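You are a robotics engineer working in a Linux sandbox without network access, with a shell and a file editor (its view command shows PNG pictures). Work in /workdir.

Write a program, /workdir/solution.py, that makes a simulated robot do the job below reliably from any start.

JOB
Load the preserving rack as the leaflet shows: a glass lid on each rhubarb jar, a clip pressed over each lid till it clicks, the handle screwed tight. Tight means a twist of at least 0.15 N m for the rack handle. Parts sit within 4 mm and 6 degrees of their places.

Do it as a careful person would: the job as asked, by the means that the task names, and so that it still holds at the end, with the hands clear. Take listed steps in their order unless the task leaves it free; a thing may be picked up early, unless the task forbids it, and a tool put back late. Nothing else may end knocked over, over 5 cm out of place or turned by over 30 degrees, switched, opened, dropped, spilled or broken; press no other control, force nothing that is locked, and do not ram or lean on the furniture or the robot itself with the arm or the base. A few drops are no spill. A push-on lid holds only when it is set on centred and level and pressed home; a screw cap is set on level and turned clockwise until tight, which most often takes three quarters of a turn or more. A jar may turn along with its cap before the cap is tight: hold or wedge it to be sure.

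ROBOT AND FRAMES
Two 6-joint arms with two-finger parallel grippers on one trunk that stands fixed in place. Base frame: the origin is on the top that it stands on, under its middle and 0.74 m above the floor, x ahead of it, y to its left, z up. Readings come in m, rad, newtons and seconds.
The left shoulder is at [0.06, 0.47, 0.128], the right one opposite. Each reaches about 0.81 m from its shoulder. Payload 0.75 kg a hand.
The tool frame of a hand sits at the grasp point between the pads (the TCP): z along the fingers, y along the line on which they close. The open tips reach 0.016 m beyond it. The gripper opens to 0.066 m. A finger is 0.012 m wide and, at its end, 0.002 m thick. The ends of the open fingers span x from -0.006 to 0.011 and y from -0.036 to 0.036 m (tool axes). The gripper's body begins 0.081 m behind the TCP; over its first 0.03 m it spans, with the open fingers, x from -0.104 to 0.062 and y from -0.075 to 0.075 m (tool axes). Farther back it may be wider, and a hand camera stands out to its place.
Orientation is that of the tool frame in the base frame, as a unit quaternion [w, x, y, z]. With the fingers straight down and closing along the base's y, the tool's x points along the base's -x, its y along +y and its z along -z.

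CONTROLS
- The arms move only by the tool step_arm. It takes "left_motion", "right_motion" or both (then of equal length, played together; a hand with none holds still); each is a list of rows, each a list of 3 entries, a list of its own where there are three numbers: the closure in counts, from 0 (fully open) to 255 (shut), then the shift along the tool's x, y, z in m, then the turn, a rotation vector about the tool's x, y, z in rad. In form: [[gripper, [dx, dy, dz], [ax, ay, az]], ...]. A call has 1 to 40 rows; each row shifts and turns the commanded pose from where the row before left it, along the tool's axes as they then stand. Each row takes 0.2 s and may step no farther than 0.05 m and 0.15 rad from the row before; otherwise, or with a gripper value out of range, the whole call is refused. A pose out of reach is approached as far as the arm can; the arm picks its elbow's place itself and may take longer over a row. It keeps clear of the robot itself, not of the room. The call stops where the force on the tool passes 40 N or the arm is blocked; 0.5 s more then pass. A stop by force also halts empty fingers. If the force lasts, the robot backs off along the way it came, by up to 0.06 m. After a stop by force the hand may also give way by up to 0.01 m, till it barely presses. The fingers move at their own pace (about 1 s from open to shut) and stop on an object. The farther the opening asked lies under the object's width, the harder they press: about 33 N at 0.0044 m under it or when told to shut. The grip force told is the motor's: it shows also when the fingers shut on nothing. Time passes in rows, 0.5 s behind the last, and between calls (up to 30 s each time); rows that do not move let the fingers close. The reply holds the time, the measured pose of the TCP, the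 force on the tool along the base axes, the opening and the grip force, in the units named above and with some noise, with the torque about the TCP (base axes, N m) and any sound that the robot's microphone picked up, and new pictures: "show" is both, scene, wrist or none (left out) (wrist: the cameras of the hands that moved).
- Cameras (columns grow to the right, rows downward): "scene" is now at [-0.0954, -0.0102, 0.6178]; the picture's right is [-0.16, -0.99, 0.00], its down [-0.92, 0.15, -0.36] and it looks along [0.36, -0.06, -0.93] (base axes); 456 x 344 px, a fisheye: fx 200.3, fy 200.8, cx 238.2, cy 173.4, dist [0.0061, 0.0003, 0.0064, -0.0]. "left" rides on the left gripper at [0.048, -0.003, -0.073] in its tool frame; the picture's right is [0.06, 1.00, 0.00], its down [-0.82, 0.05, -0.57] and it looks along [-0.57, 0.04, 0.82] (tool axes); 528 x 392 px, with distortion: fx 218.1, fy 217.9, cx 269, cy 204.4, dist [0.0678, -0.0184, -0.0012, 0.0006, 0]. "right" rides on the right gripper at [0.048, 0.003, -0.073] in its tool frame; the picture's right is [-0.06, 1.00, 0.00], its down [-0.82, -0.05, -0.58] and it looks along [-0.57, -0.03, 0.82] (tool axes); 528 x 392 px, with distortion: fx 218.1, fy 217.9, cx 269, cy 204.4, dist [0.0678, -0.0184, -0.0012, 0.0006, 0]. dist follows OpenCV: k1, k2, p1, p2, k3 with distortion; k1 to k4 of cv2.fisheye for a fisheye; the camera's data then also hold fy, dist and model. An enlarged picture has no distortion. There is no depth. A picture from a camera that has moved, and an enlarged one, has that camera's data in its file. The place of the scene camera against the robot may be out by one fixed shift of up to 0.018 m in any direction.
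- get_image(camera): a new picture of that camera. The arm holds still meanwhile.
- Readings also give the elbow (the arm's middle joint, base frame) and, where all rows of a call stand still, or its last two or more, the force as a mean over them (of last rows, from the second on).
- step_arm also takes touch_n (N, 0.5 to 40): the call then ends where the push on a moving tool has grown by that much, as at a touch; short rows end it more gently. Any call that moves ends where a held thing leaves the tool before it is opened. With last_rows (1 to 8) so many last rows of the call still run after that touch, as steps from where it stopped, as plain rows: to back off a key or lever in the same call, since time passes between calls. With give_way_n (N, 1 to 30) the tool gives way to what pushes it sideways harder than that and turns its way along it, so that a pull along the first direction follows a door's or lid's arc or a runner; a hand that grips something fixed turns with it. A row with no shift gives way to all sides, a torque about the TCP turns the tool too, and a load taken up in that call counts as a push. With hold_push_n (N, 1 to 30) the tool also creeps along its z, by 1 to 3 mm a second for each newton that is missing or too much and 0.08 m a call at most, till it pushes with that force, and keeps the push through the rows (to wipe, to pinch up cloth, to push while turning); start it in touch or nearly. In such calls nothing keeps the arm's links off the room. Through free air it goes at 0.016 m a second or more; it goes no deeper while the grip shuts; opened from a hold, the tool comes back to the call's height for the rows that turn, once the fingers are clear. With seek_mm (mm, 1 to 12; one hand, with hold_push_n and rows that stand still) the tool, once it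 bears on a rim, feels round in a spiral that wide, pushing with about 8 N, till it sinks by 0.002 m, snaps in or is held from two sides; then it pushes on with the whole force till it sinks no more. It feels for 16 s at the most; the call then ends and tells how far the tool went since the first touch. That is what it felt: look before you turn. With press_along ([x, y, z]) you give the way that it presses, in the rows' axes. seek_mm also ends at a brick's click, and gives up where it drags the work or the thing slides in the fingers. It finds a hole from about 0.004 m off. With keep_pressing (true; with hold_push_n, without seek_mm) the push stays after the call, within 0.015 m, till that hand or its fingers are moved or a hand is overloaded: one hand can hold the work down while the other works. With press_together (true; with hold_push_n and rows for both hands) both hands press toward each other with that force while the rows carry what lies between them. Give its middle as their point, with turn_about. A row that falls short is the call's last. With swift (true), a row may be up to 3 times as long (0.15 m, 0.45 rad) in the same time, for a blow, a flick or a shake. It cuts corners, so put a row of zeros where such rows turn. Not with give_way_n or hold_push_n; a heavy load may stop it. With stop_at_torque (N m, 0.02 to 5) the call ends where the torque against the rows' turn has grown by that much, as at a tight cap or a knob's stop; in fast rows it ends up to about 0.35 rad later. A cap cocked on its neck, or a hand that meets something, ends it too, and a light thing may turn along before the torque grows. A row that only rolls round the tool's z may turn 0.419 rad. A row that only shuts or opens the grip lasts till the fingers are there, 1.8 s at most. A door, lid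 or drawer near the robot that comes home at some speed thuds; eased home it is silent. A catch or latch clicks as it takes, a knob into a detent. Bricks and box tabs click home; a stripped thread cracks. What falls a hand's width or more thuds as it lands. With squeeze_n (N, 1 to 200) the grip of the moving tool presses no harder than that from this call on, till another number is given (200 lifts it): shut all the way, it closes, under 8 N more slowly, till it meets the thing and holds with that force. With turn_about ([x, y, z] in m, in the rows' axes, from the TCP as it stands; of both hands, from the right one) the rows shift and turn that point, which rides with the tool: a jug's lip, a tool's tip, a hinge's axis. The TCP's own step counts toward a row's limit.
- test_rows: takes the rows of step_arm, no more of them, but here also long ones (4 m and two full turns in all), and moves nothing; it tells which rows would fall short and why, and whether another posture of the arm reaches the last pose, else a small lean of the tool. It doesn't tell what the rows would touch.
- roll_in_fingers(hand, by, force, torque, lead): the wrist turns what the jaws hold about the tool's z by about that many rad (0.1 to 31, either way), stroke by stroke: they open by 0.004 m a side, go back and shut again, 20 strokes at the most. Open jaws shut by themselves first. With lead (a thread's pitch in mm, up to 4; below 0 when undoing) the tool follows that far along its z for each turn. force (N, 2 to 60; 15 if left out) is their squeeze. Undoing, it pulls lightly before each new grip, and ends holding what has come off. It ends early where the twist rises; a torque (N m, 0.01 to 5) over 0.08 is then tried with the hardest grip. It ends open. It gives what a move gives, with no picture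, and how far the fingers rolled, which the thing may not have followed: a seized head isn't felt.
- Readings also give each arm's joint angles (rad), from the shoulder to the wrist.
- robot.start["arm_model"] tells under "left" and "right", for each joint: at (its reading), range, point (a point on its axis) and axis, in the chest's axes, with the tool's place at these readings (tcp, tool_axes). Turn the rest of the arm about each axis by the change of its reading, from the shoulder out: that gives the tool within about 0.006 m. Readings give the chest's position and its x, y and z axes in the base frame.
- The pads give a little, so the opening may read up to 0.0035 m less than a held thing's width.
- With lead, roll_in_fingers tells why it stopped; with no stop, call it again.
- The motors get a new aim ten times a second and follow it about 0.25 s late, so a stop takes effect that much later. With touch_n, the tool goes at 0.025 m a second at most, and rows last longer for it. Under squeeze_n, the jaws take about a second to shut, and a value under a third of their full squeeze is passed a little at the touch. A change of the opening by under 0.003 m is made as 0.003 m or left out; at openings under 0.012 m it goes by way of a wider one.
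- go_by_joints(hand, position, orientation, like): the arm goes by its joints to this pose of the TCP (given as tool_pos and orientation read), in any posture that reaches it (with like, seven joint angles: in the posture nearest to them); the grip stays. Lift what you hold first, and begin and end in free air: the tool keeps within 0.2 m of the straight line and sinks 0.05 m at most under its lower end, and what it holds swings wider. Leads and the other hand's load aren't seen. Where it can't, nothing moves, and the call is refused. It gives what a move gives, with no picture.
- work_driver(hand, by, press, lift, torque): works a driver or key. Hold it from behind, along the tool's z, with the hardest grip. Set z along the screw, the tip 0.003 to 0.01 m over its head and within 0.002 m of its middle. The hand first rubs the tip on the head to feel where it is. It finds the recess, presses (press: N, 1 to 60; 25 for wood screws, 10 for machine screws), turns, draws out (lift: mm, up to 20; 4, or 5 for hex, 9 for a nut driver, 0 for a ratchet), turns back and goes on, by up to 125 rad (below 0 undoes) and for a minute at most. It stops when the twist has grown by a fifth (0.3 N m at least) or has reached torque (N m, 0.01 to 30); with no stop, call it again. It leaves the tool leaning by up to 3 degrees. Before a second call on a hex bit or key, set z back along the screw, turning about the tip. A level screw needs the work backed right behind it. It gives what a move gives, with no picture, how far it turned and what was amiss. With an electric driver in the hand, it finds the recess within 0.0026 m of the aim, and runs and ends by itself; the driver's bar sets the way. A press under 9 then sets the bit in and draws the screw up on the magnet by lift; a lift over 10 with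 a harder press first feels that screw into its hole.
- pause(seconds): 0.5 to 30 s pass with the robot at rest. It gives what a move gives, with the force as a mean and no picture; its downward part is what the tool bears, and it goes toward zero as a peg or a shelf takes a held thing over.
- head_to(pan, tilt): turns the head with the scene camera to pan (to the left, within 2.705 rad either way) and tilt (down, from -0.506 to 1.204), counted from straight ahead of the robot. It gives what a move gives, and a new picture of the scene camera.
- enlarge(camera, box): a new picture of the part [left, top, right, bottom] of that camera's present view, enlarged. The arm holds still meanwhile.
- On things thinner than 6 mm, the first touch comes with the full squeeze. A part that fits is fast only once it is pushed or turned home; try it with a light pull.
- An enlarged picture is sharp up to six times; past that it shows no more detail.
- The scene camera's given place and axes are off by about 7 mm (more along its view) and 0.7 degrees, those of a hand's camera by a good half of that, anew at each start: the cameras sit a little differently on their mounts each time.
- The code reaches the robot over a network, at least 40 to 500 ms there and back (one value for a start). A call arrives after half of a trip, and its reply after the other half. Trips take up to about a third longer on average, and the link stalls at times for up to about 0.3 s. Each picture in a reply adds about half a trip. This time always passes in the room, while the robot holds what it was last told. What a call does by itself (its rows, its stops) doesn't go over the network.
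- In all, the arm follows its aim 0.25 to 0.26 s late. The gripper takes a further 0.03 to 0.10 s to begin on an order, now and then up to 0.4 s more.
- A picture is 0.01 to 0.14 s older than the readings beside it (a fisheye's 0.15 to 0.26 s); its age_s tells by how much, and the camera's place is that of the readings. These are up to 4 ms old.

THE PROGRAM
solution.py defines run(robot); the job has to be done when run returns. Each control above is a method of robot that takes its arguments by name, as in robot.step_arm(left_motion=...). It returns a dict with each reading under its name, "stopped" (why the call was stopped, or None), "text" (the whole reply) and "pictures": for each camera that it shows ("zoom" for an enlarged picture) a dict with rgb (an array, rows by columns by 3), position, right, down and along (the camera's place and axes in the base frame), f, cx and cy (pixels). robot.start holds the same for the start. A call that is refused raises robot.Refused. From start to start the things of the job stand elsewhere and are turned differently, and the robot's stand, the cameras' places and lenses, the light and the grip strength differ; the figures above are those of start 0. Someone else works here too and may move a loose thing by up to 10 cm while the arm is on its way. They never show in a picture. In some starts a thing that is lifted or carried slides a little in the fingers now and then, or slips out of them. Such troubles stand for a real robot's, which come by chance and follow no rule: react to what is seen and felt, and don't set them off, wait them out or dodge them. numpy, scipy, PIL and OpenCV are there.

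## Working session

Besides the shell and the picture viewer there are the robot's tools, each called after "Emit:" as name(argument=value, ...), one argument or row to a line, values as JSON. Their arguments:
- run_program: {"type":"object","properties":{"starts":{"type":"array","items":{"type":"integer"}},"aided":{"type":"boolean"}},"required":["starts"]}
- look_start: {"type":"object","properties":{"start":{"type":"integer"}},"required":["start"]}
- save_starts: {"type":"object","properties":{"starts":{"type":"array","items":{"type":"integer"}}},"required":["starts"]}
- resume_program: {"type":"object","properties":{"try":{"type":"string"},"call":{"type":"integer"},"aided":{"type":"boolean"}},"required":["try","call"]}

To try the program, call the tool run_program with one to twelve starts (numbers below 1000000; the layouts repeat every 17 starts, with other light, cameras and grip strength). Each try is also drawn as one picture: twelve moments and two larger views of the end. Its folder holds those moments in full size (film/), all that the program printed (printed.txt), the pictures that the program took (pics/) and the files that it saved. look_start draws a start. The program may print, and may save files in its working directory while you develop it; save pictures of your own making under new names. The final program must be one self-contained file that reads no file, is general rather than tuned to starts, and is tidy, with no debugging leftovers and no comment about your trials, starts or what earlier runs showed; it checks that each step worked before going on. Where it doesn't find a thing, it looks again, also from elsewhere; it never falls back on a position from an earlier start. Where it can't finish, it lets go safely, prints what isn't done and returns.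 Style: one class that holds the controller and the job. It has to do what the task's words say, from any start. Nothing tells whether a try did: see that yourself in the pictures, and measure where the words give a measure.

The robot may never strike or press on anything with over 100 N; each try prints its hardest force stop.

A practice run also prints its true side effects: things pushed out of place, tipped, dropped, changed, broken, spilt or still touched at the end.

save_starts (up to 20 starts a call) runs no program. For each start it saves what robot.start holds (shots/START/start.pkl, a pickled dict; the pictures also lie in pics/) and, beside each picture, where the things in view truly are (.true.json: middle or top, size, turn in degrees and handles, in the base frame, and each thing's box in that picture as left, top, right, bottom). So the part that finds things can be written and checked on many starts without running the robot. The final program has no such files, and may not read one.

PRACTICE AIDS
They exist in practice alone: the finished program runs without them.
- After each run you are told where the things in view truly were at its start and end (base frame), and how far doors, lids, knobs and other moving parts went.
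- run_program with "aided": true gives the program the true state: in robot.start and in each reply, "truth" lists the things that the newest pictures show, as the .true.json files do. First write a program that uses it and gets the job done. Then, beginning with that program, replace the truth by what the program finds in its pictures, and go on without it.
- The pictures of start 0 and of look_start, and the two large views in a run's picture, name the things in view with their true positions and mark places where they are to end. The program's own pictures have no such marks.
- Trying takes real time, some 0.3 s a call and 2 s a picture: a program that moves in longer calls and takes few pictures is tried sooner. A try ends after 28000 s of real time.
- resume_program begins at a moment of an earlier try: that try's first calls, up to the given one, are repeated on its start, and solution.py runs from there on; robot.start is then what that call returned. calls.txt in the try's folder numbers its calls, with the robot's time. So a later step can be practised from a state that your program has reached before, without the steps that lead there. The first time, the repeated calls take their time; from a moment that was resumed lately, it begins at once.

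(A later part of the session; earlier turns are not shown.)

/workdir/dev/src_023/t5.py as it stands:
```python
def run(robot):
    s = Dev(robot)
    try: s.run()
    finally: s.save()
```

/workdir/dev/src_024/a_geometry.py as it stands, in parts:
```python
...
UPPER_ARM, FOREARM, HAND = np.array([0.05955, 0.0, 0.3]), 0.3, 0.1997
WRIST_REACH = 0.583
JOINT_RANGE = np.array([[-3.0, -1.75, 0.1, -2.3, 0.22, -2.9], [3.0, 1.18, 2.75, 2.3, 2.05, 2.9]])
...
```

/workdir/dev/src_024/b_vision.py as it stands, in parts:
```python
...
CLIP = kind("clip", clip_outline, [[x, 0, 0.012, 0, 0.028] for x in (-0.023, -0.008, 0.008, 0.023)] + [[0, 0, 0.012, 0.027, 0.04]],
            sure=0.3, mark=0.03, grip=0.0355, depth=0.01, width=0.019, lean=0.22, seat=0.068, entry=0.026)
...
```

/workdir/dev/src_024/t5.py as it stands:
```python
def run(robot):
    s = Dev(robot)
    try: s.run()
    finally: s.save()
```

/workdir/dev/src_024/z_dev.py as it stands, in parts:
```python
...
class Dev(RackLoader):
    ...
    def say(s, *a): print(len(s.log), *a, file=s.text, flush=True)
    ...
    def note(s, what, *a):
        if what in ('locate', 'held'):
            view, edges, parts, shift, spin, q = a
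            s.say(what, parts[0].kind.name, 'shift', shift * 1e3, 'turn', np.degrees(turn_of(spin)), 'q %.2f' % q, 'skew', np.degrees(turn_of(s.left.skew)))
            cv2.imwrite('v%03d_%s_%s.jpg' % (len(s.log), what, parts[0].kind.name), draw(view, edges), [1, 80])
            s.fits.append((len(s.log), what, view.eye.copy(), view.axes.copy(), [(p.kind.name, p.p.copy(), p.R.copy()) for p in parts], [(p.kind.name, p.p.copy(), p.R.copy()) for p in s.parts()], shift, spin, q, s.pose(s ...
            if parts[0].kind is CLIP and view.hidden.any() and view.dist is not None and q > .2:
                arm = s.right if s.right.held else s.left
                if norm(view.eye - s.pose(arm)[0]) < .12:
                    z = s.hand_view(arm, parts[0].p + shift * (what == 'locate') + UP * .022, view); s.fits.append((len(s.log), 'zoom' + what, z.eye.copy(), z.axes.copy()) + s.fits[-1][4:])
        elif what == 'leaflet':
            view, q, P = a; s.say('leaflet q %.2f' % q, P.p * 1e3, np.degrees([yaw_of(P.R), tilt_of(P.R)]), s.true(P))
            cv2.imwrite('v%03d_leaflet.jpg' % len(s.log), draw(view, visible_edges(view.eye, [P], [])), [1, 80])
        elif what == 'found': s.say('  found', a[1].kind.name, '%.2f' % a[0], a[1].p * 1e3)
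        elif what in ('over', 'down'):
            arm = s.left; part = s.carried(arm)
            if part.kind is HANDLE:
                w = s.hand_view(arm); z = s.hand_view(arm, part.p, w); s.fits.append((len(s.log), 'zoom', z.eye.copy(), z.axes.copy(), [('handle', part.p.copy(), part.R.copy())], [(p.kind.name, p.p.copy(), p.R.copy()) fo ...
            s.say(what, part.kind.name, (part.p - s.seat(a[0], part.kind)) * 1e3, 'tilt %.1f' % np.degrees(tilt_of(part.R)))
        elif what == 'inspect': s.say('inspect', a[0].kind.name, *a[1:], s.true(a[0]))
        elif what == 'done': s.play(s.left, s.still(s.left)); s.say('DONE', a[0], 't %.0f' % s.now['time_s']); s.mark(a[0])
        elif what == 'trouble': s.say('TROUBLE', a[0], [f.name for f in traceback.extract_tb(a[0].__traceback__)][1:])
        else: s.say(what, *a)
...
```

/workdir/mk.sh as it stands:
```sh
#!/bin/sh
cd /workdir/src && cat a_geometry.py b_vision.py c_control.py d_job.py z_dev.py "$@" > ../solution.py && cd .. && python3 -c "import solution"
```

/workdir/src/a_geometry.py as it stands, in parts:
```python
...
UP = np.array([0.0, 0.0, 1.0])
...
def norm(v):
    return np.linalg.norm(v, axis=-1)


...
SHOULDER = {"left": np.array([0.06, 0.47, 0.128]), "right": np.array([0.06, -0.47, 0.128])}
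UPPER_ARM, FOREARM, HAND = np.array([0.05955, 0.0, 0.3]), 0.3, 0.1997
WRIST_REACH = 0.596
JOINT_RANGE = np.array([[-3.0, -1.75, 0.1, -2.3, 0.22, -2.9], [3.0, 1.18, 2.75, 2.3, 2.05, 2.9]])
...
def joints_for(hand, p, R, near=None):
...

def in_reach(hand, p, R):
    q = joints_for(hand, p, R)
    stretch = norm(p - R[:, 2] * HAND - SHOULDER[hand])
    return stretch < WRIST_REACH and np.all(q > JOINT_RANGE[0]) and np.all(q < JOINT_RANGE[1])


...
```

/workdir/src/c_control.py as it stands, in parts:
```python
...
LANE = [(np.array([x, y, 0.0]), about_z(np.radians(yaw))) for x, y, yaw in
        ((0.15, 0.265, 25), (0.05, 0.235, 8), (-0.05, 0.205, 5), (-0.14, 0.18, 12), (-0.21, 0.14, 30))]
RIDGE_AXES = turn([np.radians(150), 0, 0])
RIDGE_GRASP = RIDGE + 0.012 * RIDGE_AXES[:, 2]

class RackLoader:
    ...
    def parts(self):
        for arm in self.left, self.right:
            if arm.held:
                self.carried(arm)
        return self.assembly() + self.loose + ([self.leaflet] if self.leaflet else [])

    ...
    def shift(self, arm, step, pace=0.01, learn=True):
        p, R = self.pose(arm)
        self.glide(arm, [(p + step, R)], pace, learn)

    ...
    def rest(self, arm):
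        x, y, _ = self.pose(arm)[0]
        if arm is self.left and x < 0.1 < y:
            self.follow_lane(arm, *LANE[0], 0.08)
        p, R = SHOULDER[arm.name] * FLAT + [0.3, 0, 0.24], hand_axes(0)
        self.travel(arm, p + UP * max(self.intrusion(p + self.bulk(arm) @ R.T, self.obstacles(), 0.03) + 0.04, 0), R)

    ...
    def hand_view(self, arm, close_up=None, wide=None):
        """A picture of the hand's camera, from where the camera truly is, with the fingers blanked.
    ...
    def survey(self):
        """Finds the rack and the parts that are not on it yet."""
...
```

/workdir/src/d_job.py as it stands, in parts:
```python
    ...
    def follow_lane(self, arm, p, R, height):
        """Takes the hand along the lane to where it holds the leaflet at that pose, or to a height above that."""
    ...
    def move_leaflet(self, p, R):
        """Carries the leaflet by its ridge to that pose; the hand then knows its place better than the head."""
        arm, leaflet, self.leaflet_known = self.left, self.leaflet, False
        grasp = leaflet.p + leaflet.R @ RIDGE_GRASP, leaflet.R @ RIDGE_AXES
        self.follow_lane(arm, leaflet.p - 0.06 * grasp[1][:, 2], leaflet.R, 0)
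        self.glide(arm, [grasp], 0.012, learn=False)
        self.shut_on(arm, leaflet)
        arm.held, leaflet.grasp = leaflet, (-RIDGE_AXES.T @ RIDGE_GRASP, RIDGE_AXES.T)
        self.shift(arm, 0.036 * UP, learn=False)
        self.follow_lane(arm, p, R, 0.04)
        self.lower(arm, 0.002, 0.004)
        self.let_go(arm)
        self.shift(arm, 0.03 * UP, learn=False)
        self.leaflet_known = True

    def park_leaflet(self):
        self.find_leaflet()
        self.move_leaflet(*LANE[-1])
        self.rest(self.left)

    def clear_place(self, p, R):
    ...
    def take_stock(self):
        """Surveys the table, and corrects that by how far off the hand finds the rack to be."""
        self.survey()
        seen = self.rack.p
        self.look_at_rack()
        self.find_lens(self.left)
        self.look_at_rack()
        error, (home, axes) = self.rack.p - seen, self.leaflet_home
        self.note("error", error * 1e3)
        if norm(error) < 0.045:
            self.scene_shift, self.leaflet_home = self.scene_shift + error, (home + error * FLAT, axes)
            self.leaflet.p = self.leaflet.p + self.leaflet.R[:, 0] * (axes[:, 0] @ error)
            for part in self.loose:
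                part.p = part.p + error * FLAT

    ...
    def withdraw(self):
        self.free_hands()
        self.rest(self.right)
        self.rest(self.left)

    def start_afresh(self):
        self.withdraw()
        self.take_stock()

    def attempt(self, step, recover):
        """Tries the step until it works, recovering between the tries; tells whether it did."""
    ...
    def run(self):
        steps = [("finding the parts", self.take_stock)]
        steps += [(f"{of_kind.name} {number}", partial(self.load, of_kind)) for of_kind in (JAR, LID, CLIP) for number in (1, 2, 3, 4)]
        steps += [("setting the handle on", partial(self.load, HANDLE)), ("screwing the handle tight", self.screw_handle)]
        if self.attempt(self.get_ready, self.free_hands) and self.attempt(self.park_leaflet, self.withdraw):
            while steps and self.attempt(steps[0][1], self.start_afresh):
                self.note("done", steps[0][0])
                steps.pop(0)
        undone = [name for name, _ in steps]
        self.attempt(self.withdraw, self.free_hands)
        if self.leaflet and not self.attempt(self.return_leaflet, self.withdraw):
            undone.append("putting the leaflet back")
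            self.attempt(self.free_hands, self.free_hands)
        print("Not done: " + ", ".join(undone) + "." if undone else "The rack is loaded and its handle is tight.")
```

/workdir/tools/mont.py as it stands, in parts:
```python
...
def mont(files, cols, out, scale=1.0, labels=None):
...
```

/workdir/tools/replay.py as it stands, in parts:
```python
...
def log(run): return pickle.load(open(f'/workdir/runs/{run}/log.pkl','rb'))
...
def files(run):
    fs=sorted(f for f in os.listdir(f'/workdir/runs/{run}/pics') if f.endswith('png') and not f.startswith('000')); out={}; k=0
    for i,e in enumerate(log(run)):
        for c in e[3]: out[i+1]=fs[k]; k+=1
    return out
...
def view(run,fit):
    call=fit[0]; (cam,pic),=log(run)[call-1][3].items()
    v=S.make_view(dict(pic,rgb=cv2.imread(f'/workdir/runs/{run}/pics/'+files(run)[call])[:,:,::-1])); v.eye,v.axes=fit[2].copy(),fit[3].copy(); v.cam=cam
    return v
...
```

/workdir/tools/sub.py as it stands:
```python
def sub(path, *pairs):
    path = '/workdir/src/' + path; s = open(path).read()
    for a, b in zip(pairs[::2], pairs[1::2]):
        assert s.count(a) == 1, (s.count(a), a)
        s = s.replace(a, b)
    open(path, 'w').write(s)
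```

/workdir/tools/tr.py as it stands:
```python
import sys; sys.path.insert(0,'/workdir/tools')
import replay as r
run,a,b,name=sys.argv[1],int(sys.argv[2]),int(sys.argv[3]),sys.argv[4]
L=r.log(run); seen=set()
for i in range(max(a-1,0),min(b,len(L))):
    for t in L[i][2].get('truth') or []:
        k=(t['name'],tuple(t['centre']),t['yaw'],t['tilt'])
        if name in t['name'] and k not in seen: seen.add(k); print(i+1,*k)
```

```bash
cd /workdir; python3 tools/tr.py 024_start56 9 36 leaflet; ls runs/024_start56/*leaflet*; python3 - <<'E'
import sys; sys.path.insert(0,'tools')
import replay as r, mont,glob
L=r.log('024_start56')
print({t['name'] for e in L for t in e[2].get('truth') or []})
f=sorted(glob.glob('runs/024_start56/*leaflet.jpg'))
mont.mont(f[:2],2,'view/a.png',0.8)
E
grep -H " lowered" runs/02[0-4]*/notes.txt | awk -F'[: ]' '$2<30' | tr '\n' ' ' | sed 's/runs.//g; s/.notes.txt//g'
```

```text
9 preserving rack leaflet (0.275, 0.353, 0.133) 47.0 0
11 preserving rack leaflet (0.286, 0.346, 0.138) 50.0 3
12 preserving rack leaflet (0.28, 0.351, 0.142) 50.0 6
13 preserving rack leaflet (-0.22, 0.142, 0.139) 32.0 4
14 preserving rack leaflet (-0.217, 0.138, 0.134) 32.0 1
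15 preserving rack leaflet (-0.215, 0.137, 0.133) 32.0 0
runs/024_start56/v008_leaflet.jpg
runs/024_start56/v856_leaflet.jpg
runs/024_start56/v871_leaflet.jpg
runs/024_start56/v886_leaflet.jpg
runs/024_start56/v901_leaflet.jpg
{'rhubarb jar', 'citrus press', 'lid board', 'glass lid', 'citrus press lever', 'spring clip', 'preserving rack leaflet', 'jar board', 'preserving rack', 'rack handle', 'yellow t-shirt'}
022_start19:21 lowered -3.7 022_start24:19 lowered -6.5 022_start28:19 lowered -3.1 022_start3:17 lowered -3.2 023_start34:23 lowered 0.3 023_start37:22 lowered -1.9 023_start38:22 lowered -2.8 023_start39:19 lowered 4.4 023_start40:21 lowered -6.1 024_start43:22 lowered -1.8 024_start44:21 lowered -0.4 024_start45:22 lowered -4.6 024_start46:22 lowered -4.0 024_start47:23 lowered -4.4 024_start49:23 lowered 0.6 024_start51:21 lowered 1.5 024_start54:22 lowered -1.8 024_start55:22 lowered -3.3 024_start56:16 lowered 26.4 Traceback (most recent call last):
  File "/workdir/tools/tr.py", line 7, in <module>
    k=(t['name'],tuple(t['centre']),t['yaw'],t['tilt'])
                                    ~^^^^^^^
KeyError: 'yaw'
```

View /workdir/view/a.png

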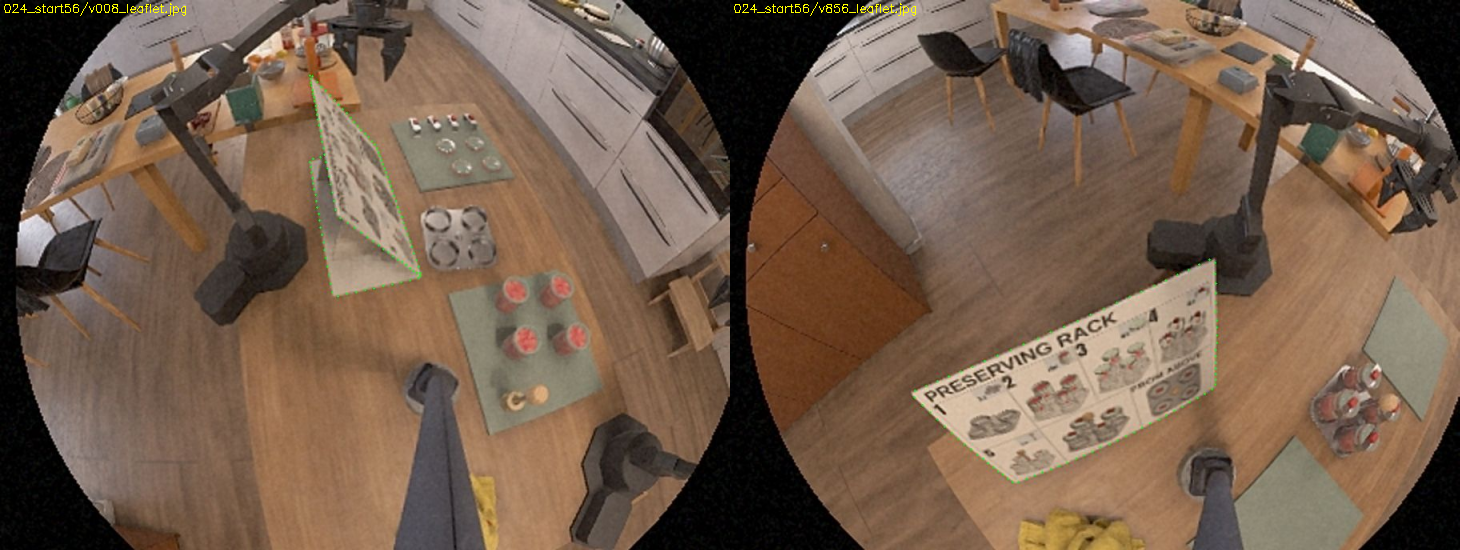

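```bash
cd /workdir; awk '$1>=57 && $1<=90' runs/024_start56/notes.txt | grep -v "glide" | cut -c1-150; python3 - <<'E'
import sys; sys.path.insert(0,'tools')
import replay as r, mont,glob
F=r.files('024_start56')
mont.mont(['runs/024_start56/pics/'+F[k] for k in (48,56,57,64,72,73)],3,'view/a.png',1)
E
```

```text
57   found clip 0.64 [711.1 298.6   9.2]
57   found clip 0.61 [621.4 381.   10.1]
57   found lid 0.60 [610.6 131.8   7.5]
57   found lid 0.60 [665.9 204.4   7.5]
57   found clip 0.60 [666.2 339.8   9.6]
57   found clip 0.60 [755.  257.2   9.3]
57   found lid 0.59 [542.3 195.    8. ]
57   found lid 0.59 [596.7 267.3   8.4]
57   found handle 0.44 [  65.2 -140.8    7.4]
57   found jar 0.41 [ 226.4 -200.7    6. ]
57   found jar 0.41 [245.3 -46.4   5.7]
57   found jar 0.41 [ 165.5 -104.5    5.7]
57   found jar 0.40 [ 310.7 -132.7    5.2]
57 survey 0.43 [345.9 110.2  -9.5] {'jar': 0, 'lid': 0, 'clip': 0, 'handle': 0}
59 locate rack shift [-2.5  9.9  6. ] turn [ 3.  -1.2 -3.3] q 0.42 skew [0. 0. 0.]
59 locate rack shift [-2.5  9.9  6. ] turn [ 3.  -1.2 -3.3] q 0.42 skew [0. 0. 0.]
60 lens 0.49 [-1.9 -0.3  2.7]
62 locate rack shift [ 1.2 -0.9  0.4] turn [-0.1 -0.5 -0.2] q 0.45 skew [-2.8 -1.5 -0. ]
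62 locate rack shift [ 1.2 -0.9  0.4] turn [-0.1 -0.5 -0.2] q 0.45 skew [-2.8 -1.5 -0. ]
62 error [-3.3  5.4  6.6]
73   found clip 0.59 [760.8 265.6   9.9]
73   found jar 0.47 [ 165.  -100.5    5.9]
73   found handle 0.46 [  63.1 -137.1    8.9]
73   found jar 0.46 [245.2 -41.7   6.8]
73   found jar 0.45 [ 311.1 -129.1    6.4]
73   found jar 0.43 [ 226.4 -197.5    7.3]
73 survey 0.36 [344.  116.5  -4.8] {'jar': 0, 'lid': 4, 'clip': 3, 'handle': 0}
76   found lid 0.66 [537.6 204.2   6.6]
76   found lid 0.63 [595.2 275.5   6.9]
76   found clip 0.59 [760.8 265.6   9.9]
76   found clip 0.59 [669.1 346.5   8. ]
76   found lid 0.56 [660.3 209.7   7.5]
76   found clip 0.53 [625.  390.4   9.9]
76   found clip 0.52 [710.6 303.4   8.8]
76   found jar 0.47 [ 165.  -100.5    5.9]
76   found handle 0.46 [  63.1 -137.1    8.9]
76   found jar 0.46 [245.2 -41.7   6.8]
76   found jar 0.45 [ 311.1 -129.1    6.4]
76   found jar 0.43 [ 226.4 -197.5    7.3]
76 survey 0.36 [344.  116.5  -4.8] {'jar': 0, 'lid': 1, 'clip': 0, 'handle': 0}
79   found lid 0.66 [537.6 204.2   6.6]
79   found lid 0.63 [595.2 275.5   6.9]
79   found clip 0.59 [760.8 265.6   9.9]
79   found clip 0.59 [669.1 346.5   8. ]
79   found lid 0.56 [660.3 209.7   7.5]
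79   found clip 0.53 [625.  390.4   9.9]
79   found clip 0.52 [710.6 303.4   8.8]
79   found jar 0.47 [ 165.  -100.5    5.9]
79   found handle 0.46 [  63.1 -137.1    8.9]
79   found jar 0.46 [245.2 -41.7   6.8]
79   found jar 0.45 [ 311.1 -129.1    6.4]
79   found jar 0.43 [ 226.4 -197.5    7.3]
79 survey 0.45 [342.8 120.4  -4.1] {'jar': 0, 'lid': 1, 'clip': 0, 'handle': 0}
82   found lid 0.66 [537.6 204.2   6.6]
82   found lid 0.63 [595.2 275.5   6.9]
82   found clip 0.59 [760.8 265.6   9.9]
82   found clip 0.59 [669.1 346.5   8. ]
82   found lid 0.56 [660.3 209.7   7.5]
82   found clip 0.53 [625.  390.4   9.9]
82   found clip 0.52 [710.6 303.4   8.8]
82   found jar 0.51 [ 229.9 -203.7    9.8]
82   found jar 0.47 [ 165.  -100.5    5.9]
82   found handle 0.46 [  63.1 -137.1    8.9]
82   found jar 0.46 [245.2 -41.7   6.8]
82   found jar 0.45 [ 311.1 -129.1    6.4]
82 survey 0.45 [342.8 120.4  -4.1] {'jar': 0, 'lid': 1, 'clip': 0, 'handle': 0}
84 locate rack shift [-0.7 -4.9  1.3] turn [-0.  -0.2 -2.1] q 0.46 skew [-3.  -1.3  0. ]
84 locate rack shift [-0.7 -4.9  1.3] turn [-0.  -0.2 -2.1] q 0.46 skew [-3.  -1.3  0. ]
85 lens 0.51 [-2.1 -0.2  2.9]
87 locate rack shift [ 0.7  0.  -0.2] turn [ 0.  -0.1  0.1] q 0.46 skew [-3.1 -1.2  0. ]
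87 locate rack shift [ 0.7  0.  -0.2] turn [ 0.  -0.1  0.1] q 0.46 skew [-3.1 -1.2  0. ]
87 error [-0.2 -4.8  1.1]
88 DONE finding the parts t 212
90 locate jar shift [2.5 1.6 0.1] turn [ 0.5 -0.3  0.1] q 0.46 skew [-3.2 -1.2  0. ]
```

View /workdir/view/a.png

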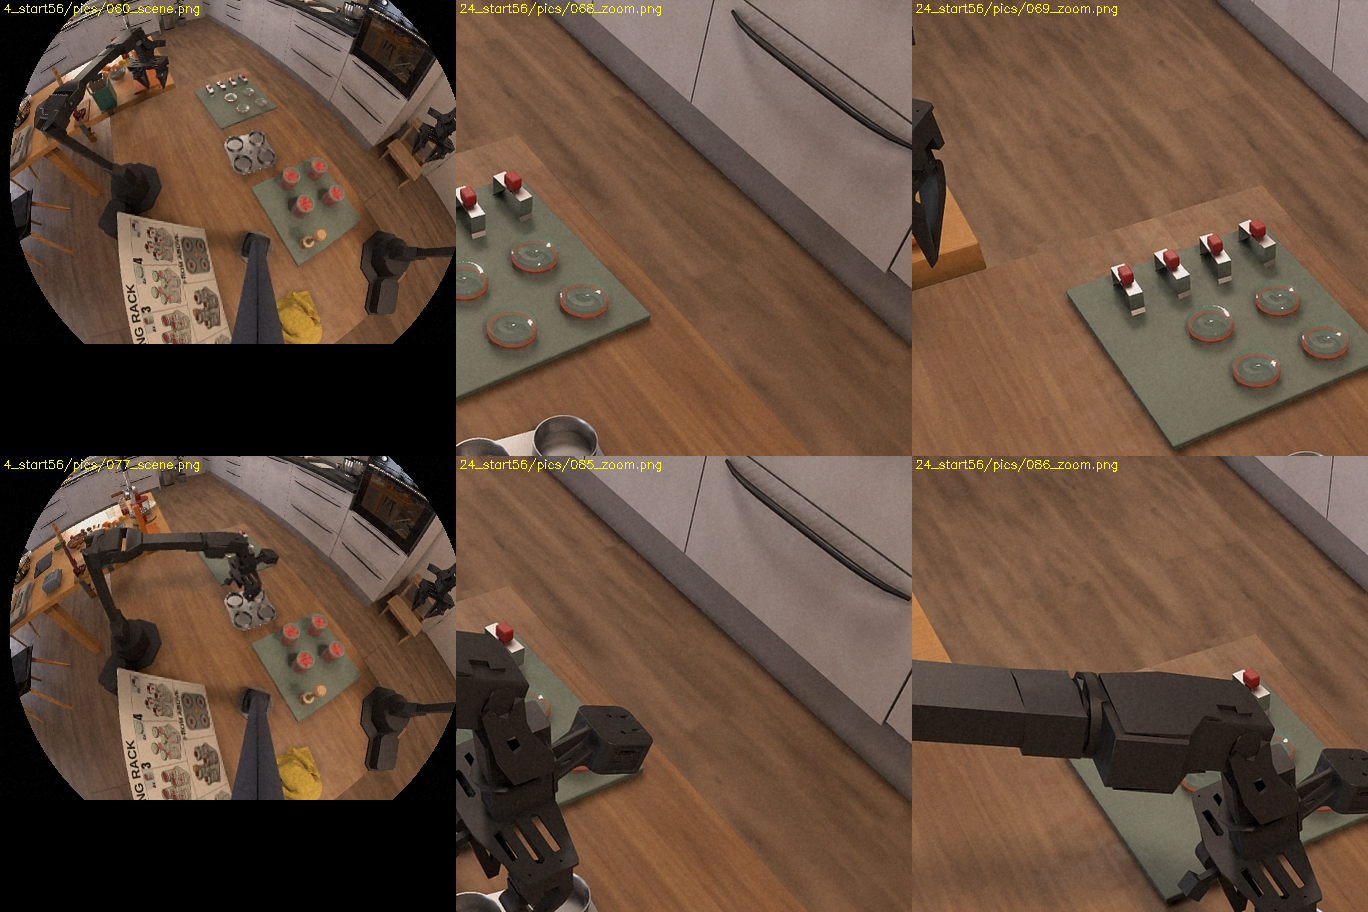

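```bash
cd /workdir/src; python3 - <<'E'
import sys; sys.path.insert(0,'../tools')
from sub import sub
sub('a_geometry.py','WRIST_REACH = 0.596','WRIST_REACH = 0.583',
'''def in_reach(hand, p, R):
    q = joints_for(hand, p, R)
    stretch = norm(p - R[:, 2] * HAND - SHOULDER[hand])
''','''def in_reach(hand, p, R):
    """Whether the pose leaves the joints some room; the more the hand leans, the straighter the elbow may be."""
    q = joints_for(hand, p, R)
    stretch = norm(p - R[:, 2] * HAND - SHOULDER[hand]) - 0.016 * norm(R[:2, 2])
''')
sub('c_control.py','RIDGE + 0.012 * RIDGE_AXES','RIDGE + 0.026 * RIDGE_AXES')
sub('d_job.py','leaflet.p - 0.06 * grasp[1][:, 2]','leaflet.p - 0.072 * grasp[1][:, 2]',
'''        self.shift(arm, 0.03 * UP, learn=False)
        self.leaflet_known = True''','''        self.shift(arm, 0.04 * UP, learn=False)
        self.leaflet_known = True''',
'''        self.survey()
        seen = self.rack.p
''','''        self.withdraw()
        self.survey()
        seen = self.rack.p
''',
'''    def start_afresh(self):
        self.withdraw()
        self.take_stock()

''','',
'''        self.move_leaflet(*LANE[-1])
        self.rest(self.left)
''','''        self.move_leaflet(*LANE[-1])
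''',
'''        steps = [("finding the parts", self.take_stock)]
        steps += [(f''','''        steps = [(f''',
'''        if self.attempt(self.get_ready, self.free_hands) and self.attempt(self.park_leaflet, self.withdraw):
            while steps and self.attempt(steps[0][1], self.start_afresh):
''','''        if all(self.attempt(step, self.withdraw) for step in (self.get_ready, self.park_leaflet, self.take_stock)):
            while steps and self.attempt(steps[0][1], self.take_stock):
''')
sub('c_control.py','self.follow_lane(arm, *LANE[0], 0.08)','self.follow_lane(arm, *LANE[0], 0.09)')
E
cd ..; ./mk.sh t5.py;  for n in 32 30 19 0; do echo == $n; python3 tools/fake.py $n 2>&1 | tail -4 | cut -c1-900; grep "grip clip" /tmp/fake/notes.txt | tr '\n' ' '; done
```

```text
== 32
At 783 s: the handle does not go home.
The rack is loaded and its handle is tight.
time 1016.400000000062 22 rows out of reach [(67, 'left', array([ 0.3, -0. ,  0.1]), array([-1.1,  0.8,  0.6,  0. ,  1.7,  0. ])), (68, 'left', array([ 0.3, -0. ,  0.1]), array([-1.1,  0.8,  0.6,  0. ,  1.7,  0. ])), (69, 'left', array([ 0.3, -0. ,  0.1]), array([-1.1,  0.8,  0.7,  0. ,  1.6,  0. ])), (100, 'left', array([ 0.2, -0.1,  0.1]), array([-1.3,  0.8,  0.6,  0. ,  1.6,  0. ])), (100, 'left', array([ 0.2, -0.1,  0.1]), array([-1.3,  0.8,  0.6,  0. ,  1.6,  0. ])), (101, 'left', array([ 0.2, -0.1,  0.1]), array([-1.3,  0.8,  0.7,  0. ,  1.6,  0. ])), (171, 'left', array([ 0.3, -0. ,  0.1]), array([-1.1,  0.8,  0.7,  0. ,  1.6,  0. ])), (172, 'left', array([ 0.3, -0. ,  0.1]), array([-1.1,  0.8,  0.7,  0. ,  1.6,  0. ])), (173, 'left', array([ 0.3, -0. ,  0.1]), array([-1.1,  0.8,  0.7,  0. ,  1.6,  0. ])), (242, 'left', array([ 0.3, -0. ,  0.1]), array([-1.1,  0.8,  0.7,  0. ,  1.
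319 grip clip 0.019 18.0 345 grip clip 0.019 0.0 376 grip clip 0.019 30.0 402 grip clip 0.019 0.0 433 grip clip 0.019 52.0 459 grip clip 0.019 0.0 490 grip clip 0.019 62.0 516 grip clip 0.019 0.0 == 30
At 722 s: the handle does not go home.
The rack is loaded and its handle is tight.
time 955.1000000000523 16 rows out of reach [(66, 'left', array([ 0.2, -0. ,  0.1]), array([-1.2,  0.7,  0.7,  0. ,  1.7,  0. ])), (67, 'left', array([ 0.2, -0. ,  0.1]), array([-1.2,  0.7,  0.7,  0. ,  1.7,  0. ])), (98, 'left', array([ 0.2, -0.1,  0.1]), array([-1.4,  0.8,  0.6,  0. ,  1.6,  0. ])), (98, 'left', array([ 0.2, -0.1,  0.1]), array([-1.4,  0.8,  0.6,  0. ,  1.6,  0. ])), (99, 'left', array([ 0.2, -0.1,  0.1]), array([-1.4,  0.8,  0.6,  0. ,  1.6,  0. ])), (100, 'left', array([ 0.2, -0.1,  0.1]), array([-1.4,  0.8,  0.7,  0. ,  1.5,  0. ])), (424, 'left', array([0.6, 0.4, 0.1]), array([-0.1,  0.8,  0.7, -0.1,  1.5,  0.6])), (424, 'left', array([0.6, 0.4, 0.1]), array([-0.1,  0.8,  0.7, -0.1,  1.5,  0.6]))]
293 grip clip 0.019 0.0 324 grip clip 0.019 10.0 350 grip clip 0.019 0.0 381 grip clip 0.019 27.0 407 grip clip 0.019 0.0 438 grip clip 0.019 40.0 464 grip clip 0.019 0.0 == 19
At 751 s: the handle does not go home.
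The rack is loaded and its handle is tight.
time 986.3000000000577 43 rows out of reach [(65, 'left', array([ 0.3, -0.1,  0.1]), array([-1.2,  0.8,  0.6,  0. ,  1.7,  0. ])), (66, 'left', array([ 0.3, -0.1,  0.1]), array([-1.2,  0.8,  0.7,  0. ,  1.6,  0. ])), (167, 'left', array([ 0.3, -0.1,  0.1]), array([-1.2,  0.9,  0.5,  0. ,  1.8,  0. ])), (169, 'left', array([ 0.3, -0.1,  0.1]), array([-1.2,  0.8,  0.6,  0. ,  1.7,  0. ])), (171, 'left', array([ 0.3, -0.1,  0.1]), array([-1.2,  0.8,  0.7,  0. ,  1.6,  0. ])), (238, 'left', array([ 0.3, -0.1,  0.1]), array([-1.2,  0.9,  0.5,  0. ,  1.8,  0. ])), (240, 'left', array([ 0.3, -0.1,  0.1]), array([-1.2,  0.8,  0.7,  0. ,  1.6,  0. ])), (296, 'left', array([0.6, 0.3, 0.1]), array([-0.4,  0.9,  0.7, -0. ,  1.6,  0. ])), (404, 'left', array([0.6, 0.4, 0.1]), array([-0.1,  0.8,  0.7, -0. ,  1.6,  0.6]))]
314 grip clip 0.019 0.0 345 grip clip 0.019 15.0 371 grip clip 0.019 0.0 402 grip clip 0.019 30.0 428 grip clip 0.019 0.0 459 grip clip 0.019 45.0 485 grip clip 0.019 0.0 == 0
At 777 s: the handle does not go home.
The rack is loaded and its handle is tight.
time 1012.4000000000618 60 rows out of reach [(67, 'left', array([ 0.3, -0.1,  0.1]), array([-1.2,  0.8,  0.6,  0. ,  1.7,  0. ])), (99, 'left', array([ 0.2, -0.1,  0.1]), array([-1.4,  0.8,  0.7,  0. ,  1.5, -0. ])), (170, 'left', array([ 0.3, -0.1,  0.1]), array([-1.2,  0.8,  0.7,  0. ,  1.6, -0. ])), (268, 'left', array([0.6, 0.2, 0.1]), array([-0.5,  0.9,  0.7, -0. ,  1.6,  0. ])), (297, 'left', array([0.6, 0.3, 0.1]), array([-0.4,  0.8,  0.7, -0. ,  1.5,  0. ])), (406, 'left', array([0.6, 0.2, 0.1]), array([-0.5,  0.9,  0.7, -0. ,  1.6,  0. ])), (504, 'left', array([0.6, 0.2, 0.1]), array([-0.5,  0.9,  0.6, -0. ,  1.6,  0. ])), (573, 'left', array([0.6, 0.2, 0.1]),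 array([-0.5,  0.9,  0.6, -0. ,  1.6,  0.4])), (642, 'left', array([0.6, 0.2, 0.1]), array([-0.5,  0.9,  0.6,  0. ,  1.6,  0.4]))]
339 grip clip 0.019 7.0 370 grip clip 0.019 22.0 396 grip clip 0.019 0.0 427 grip clip 0.019 40.0 453 grip clip 0.019 0.0 484 grip clip 0.019 55.0 510 grip clip 0.019 0.0 
```

```bash
cd /workdir/src; python3 - <<'E'
s=open('z_dev.py').read()
a=s.index("            if parts[0].kind is CLIP and view.hidden.any()"); b=s.index("        elif what == 'leaflet':")
s=s[:a]+s[b:]
a=s.index("                w = s.hand_view(arm); z ="); b=s.index("s.say('TRUE'")
s=s[:a]+"                "+s[b:]
open('z_dev.py','w').write(s)
E
cd ..; ./mk.sh t5.py; python3 tools/fake.py 3 | cut -c1-100
```

```text
At 724 s: the handle does not go home.
The rack is loaded and its handle is tight.
time 955.9000000000527 33 rows out of reach [(67, 'left', array([ 0.2, -0.1,  0.1]), array([-1.2,  0
```

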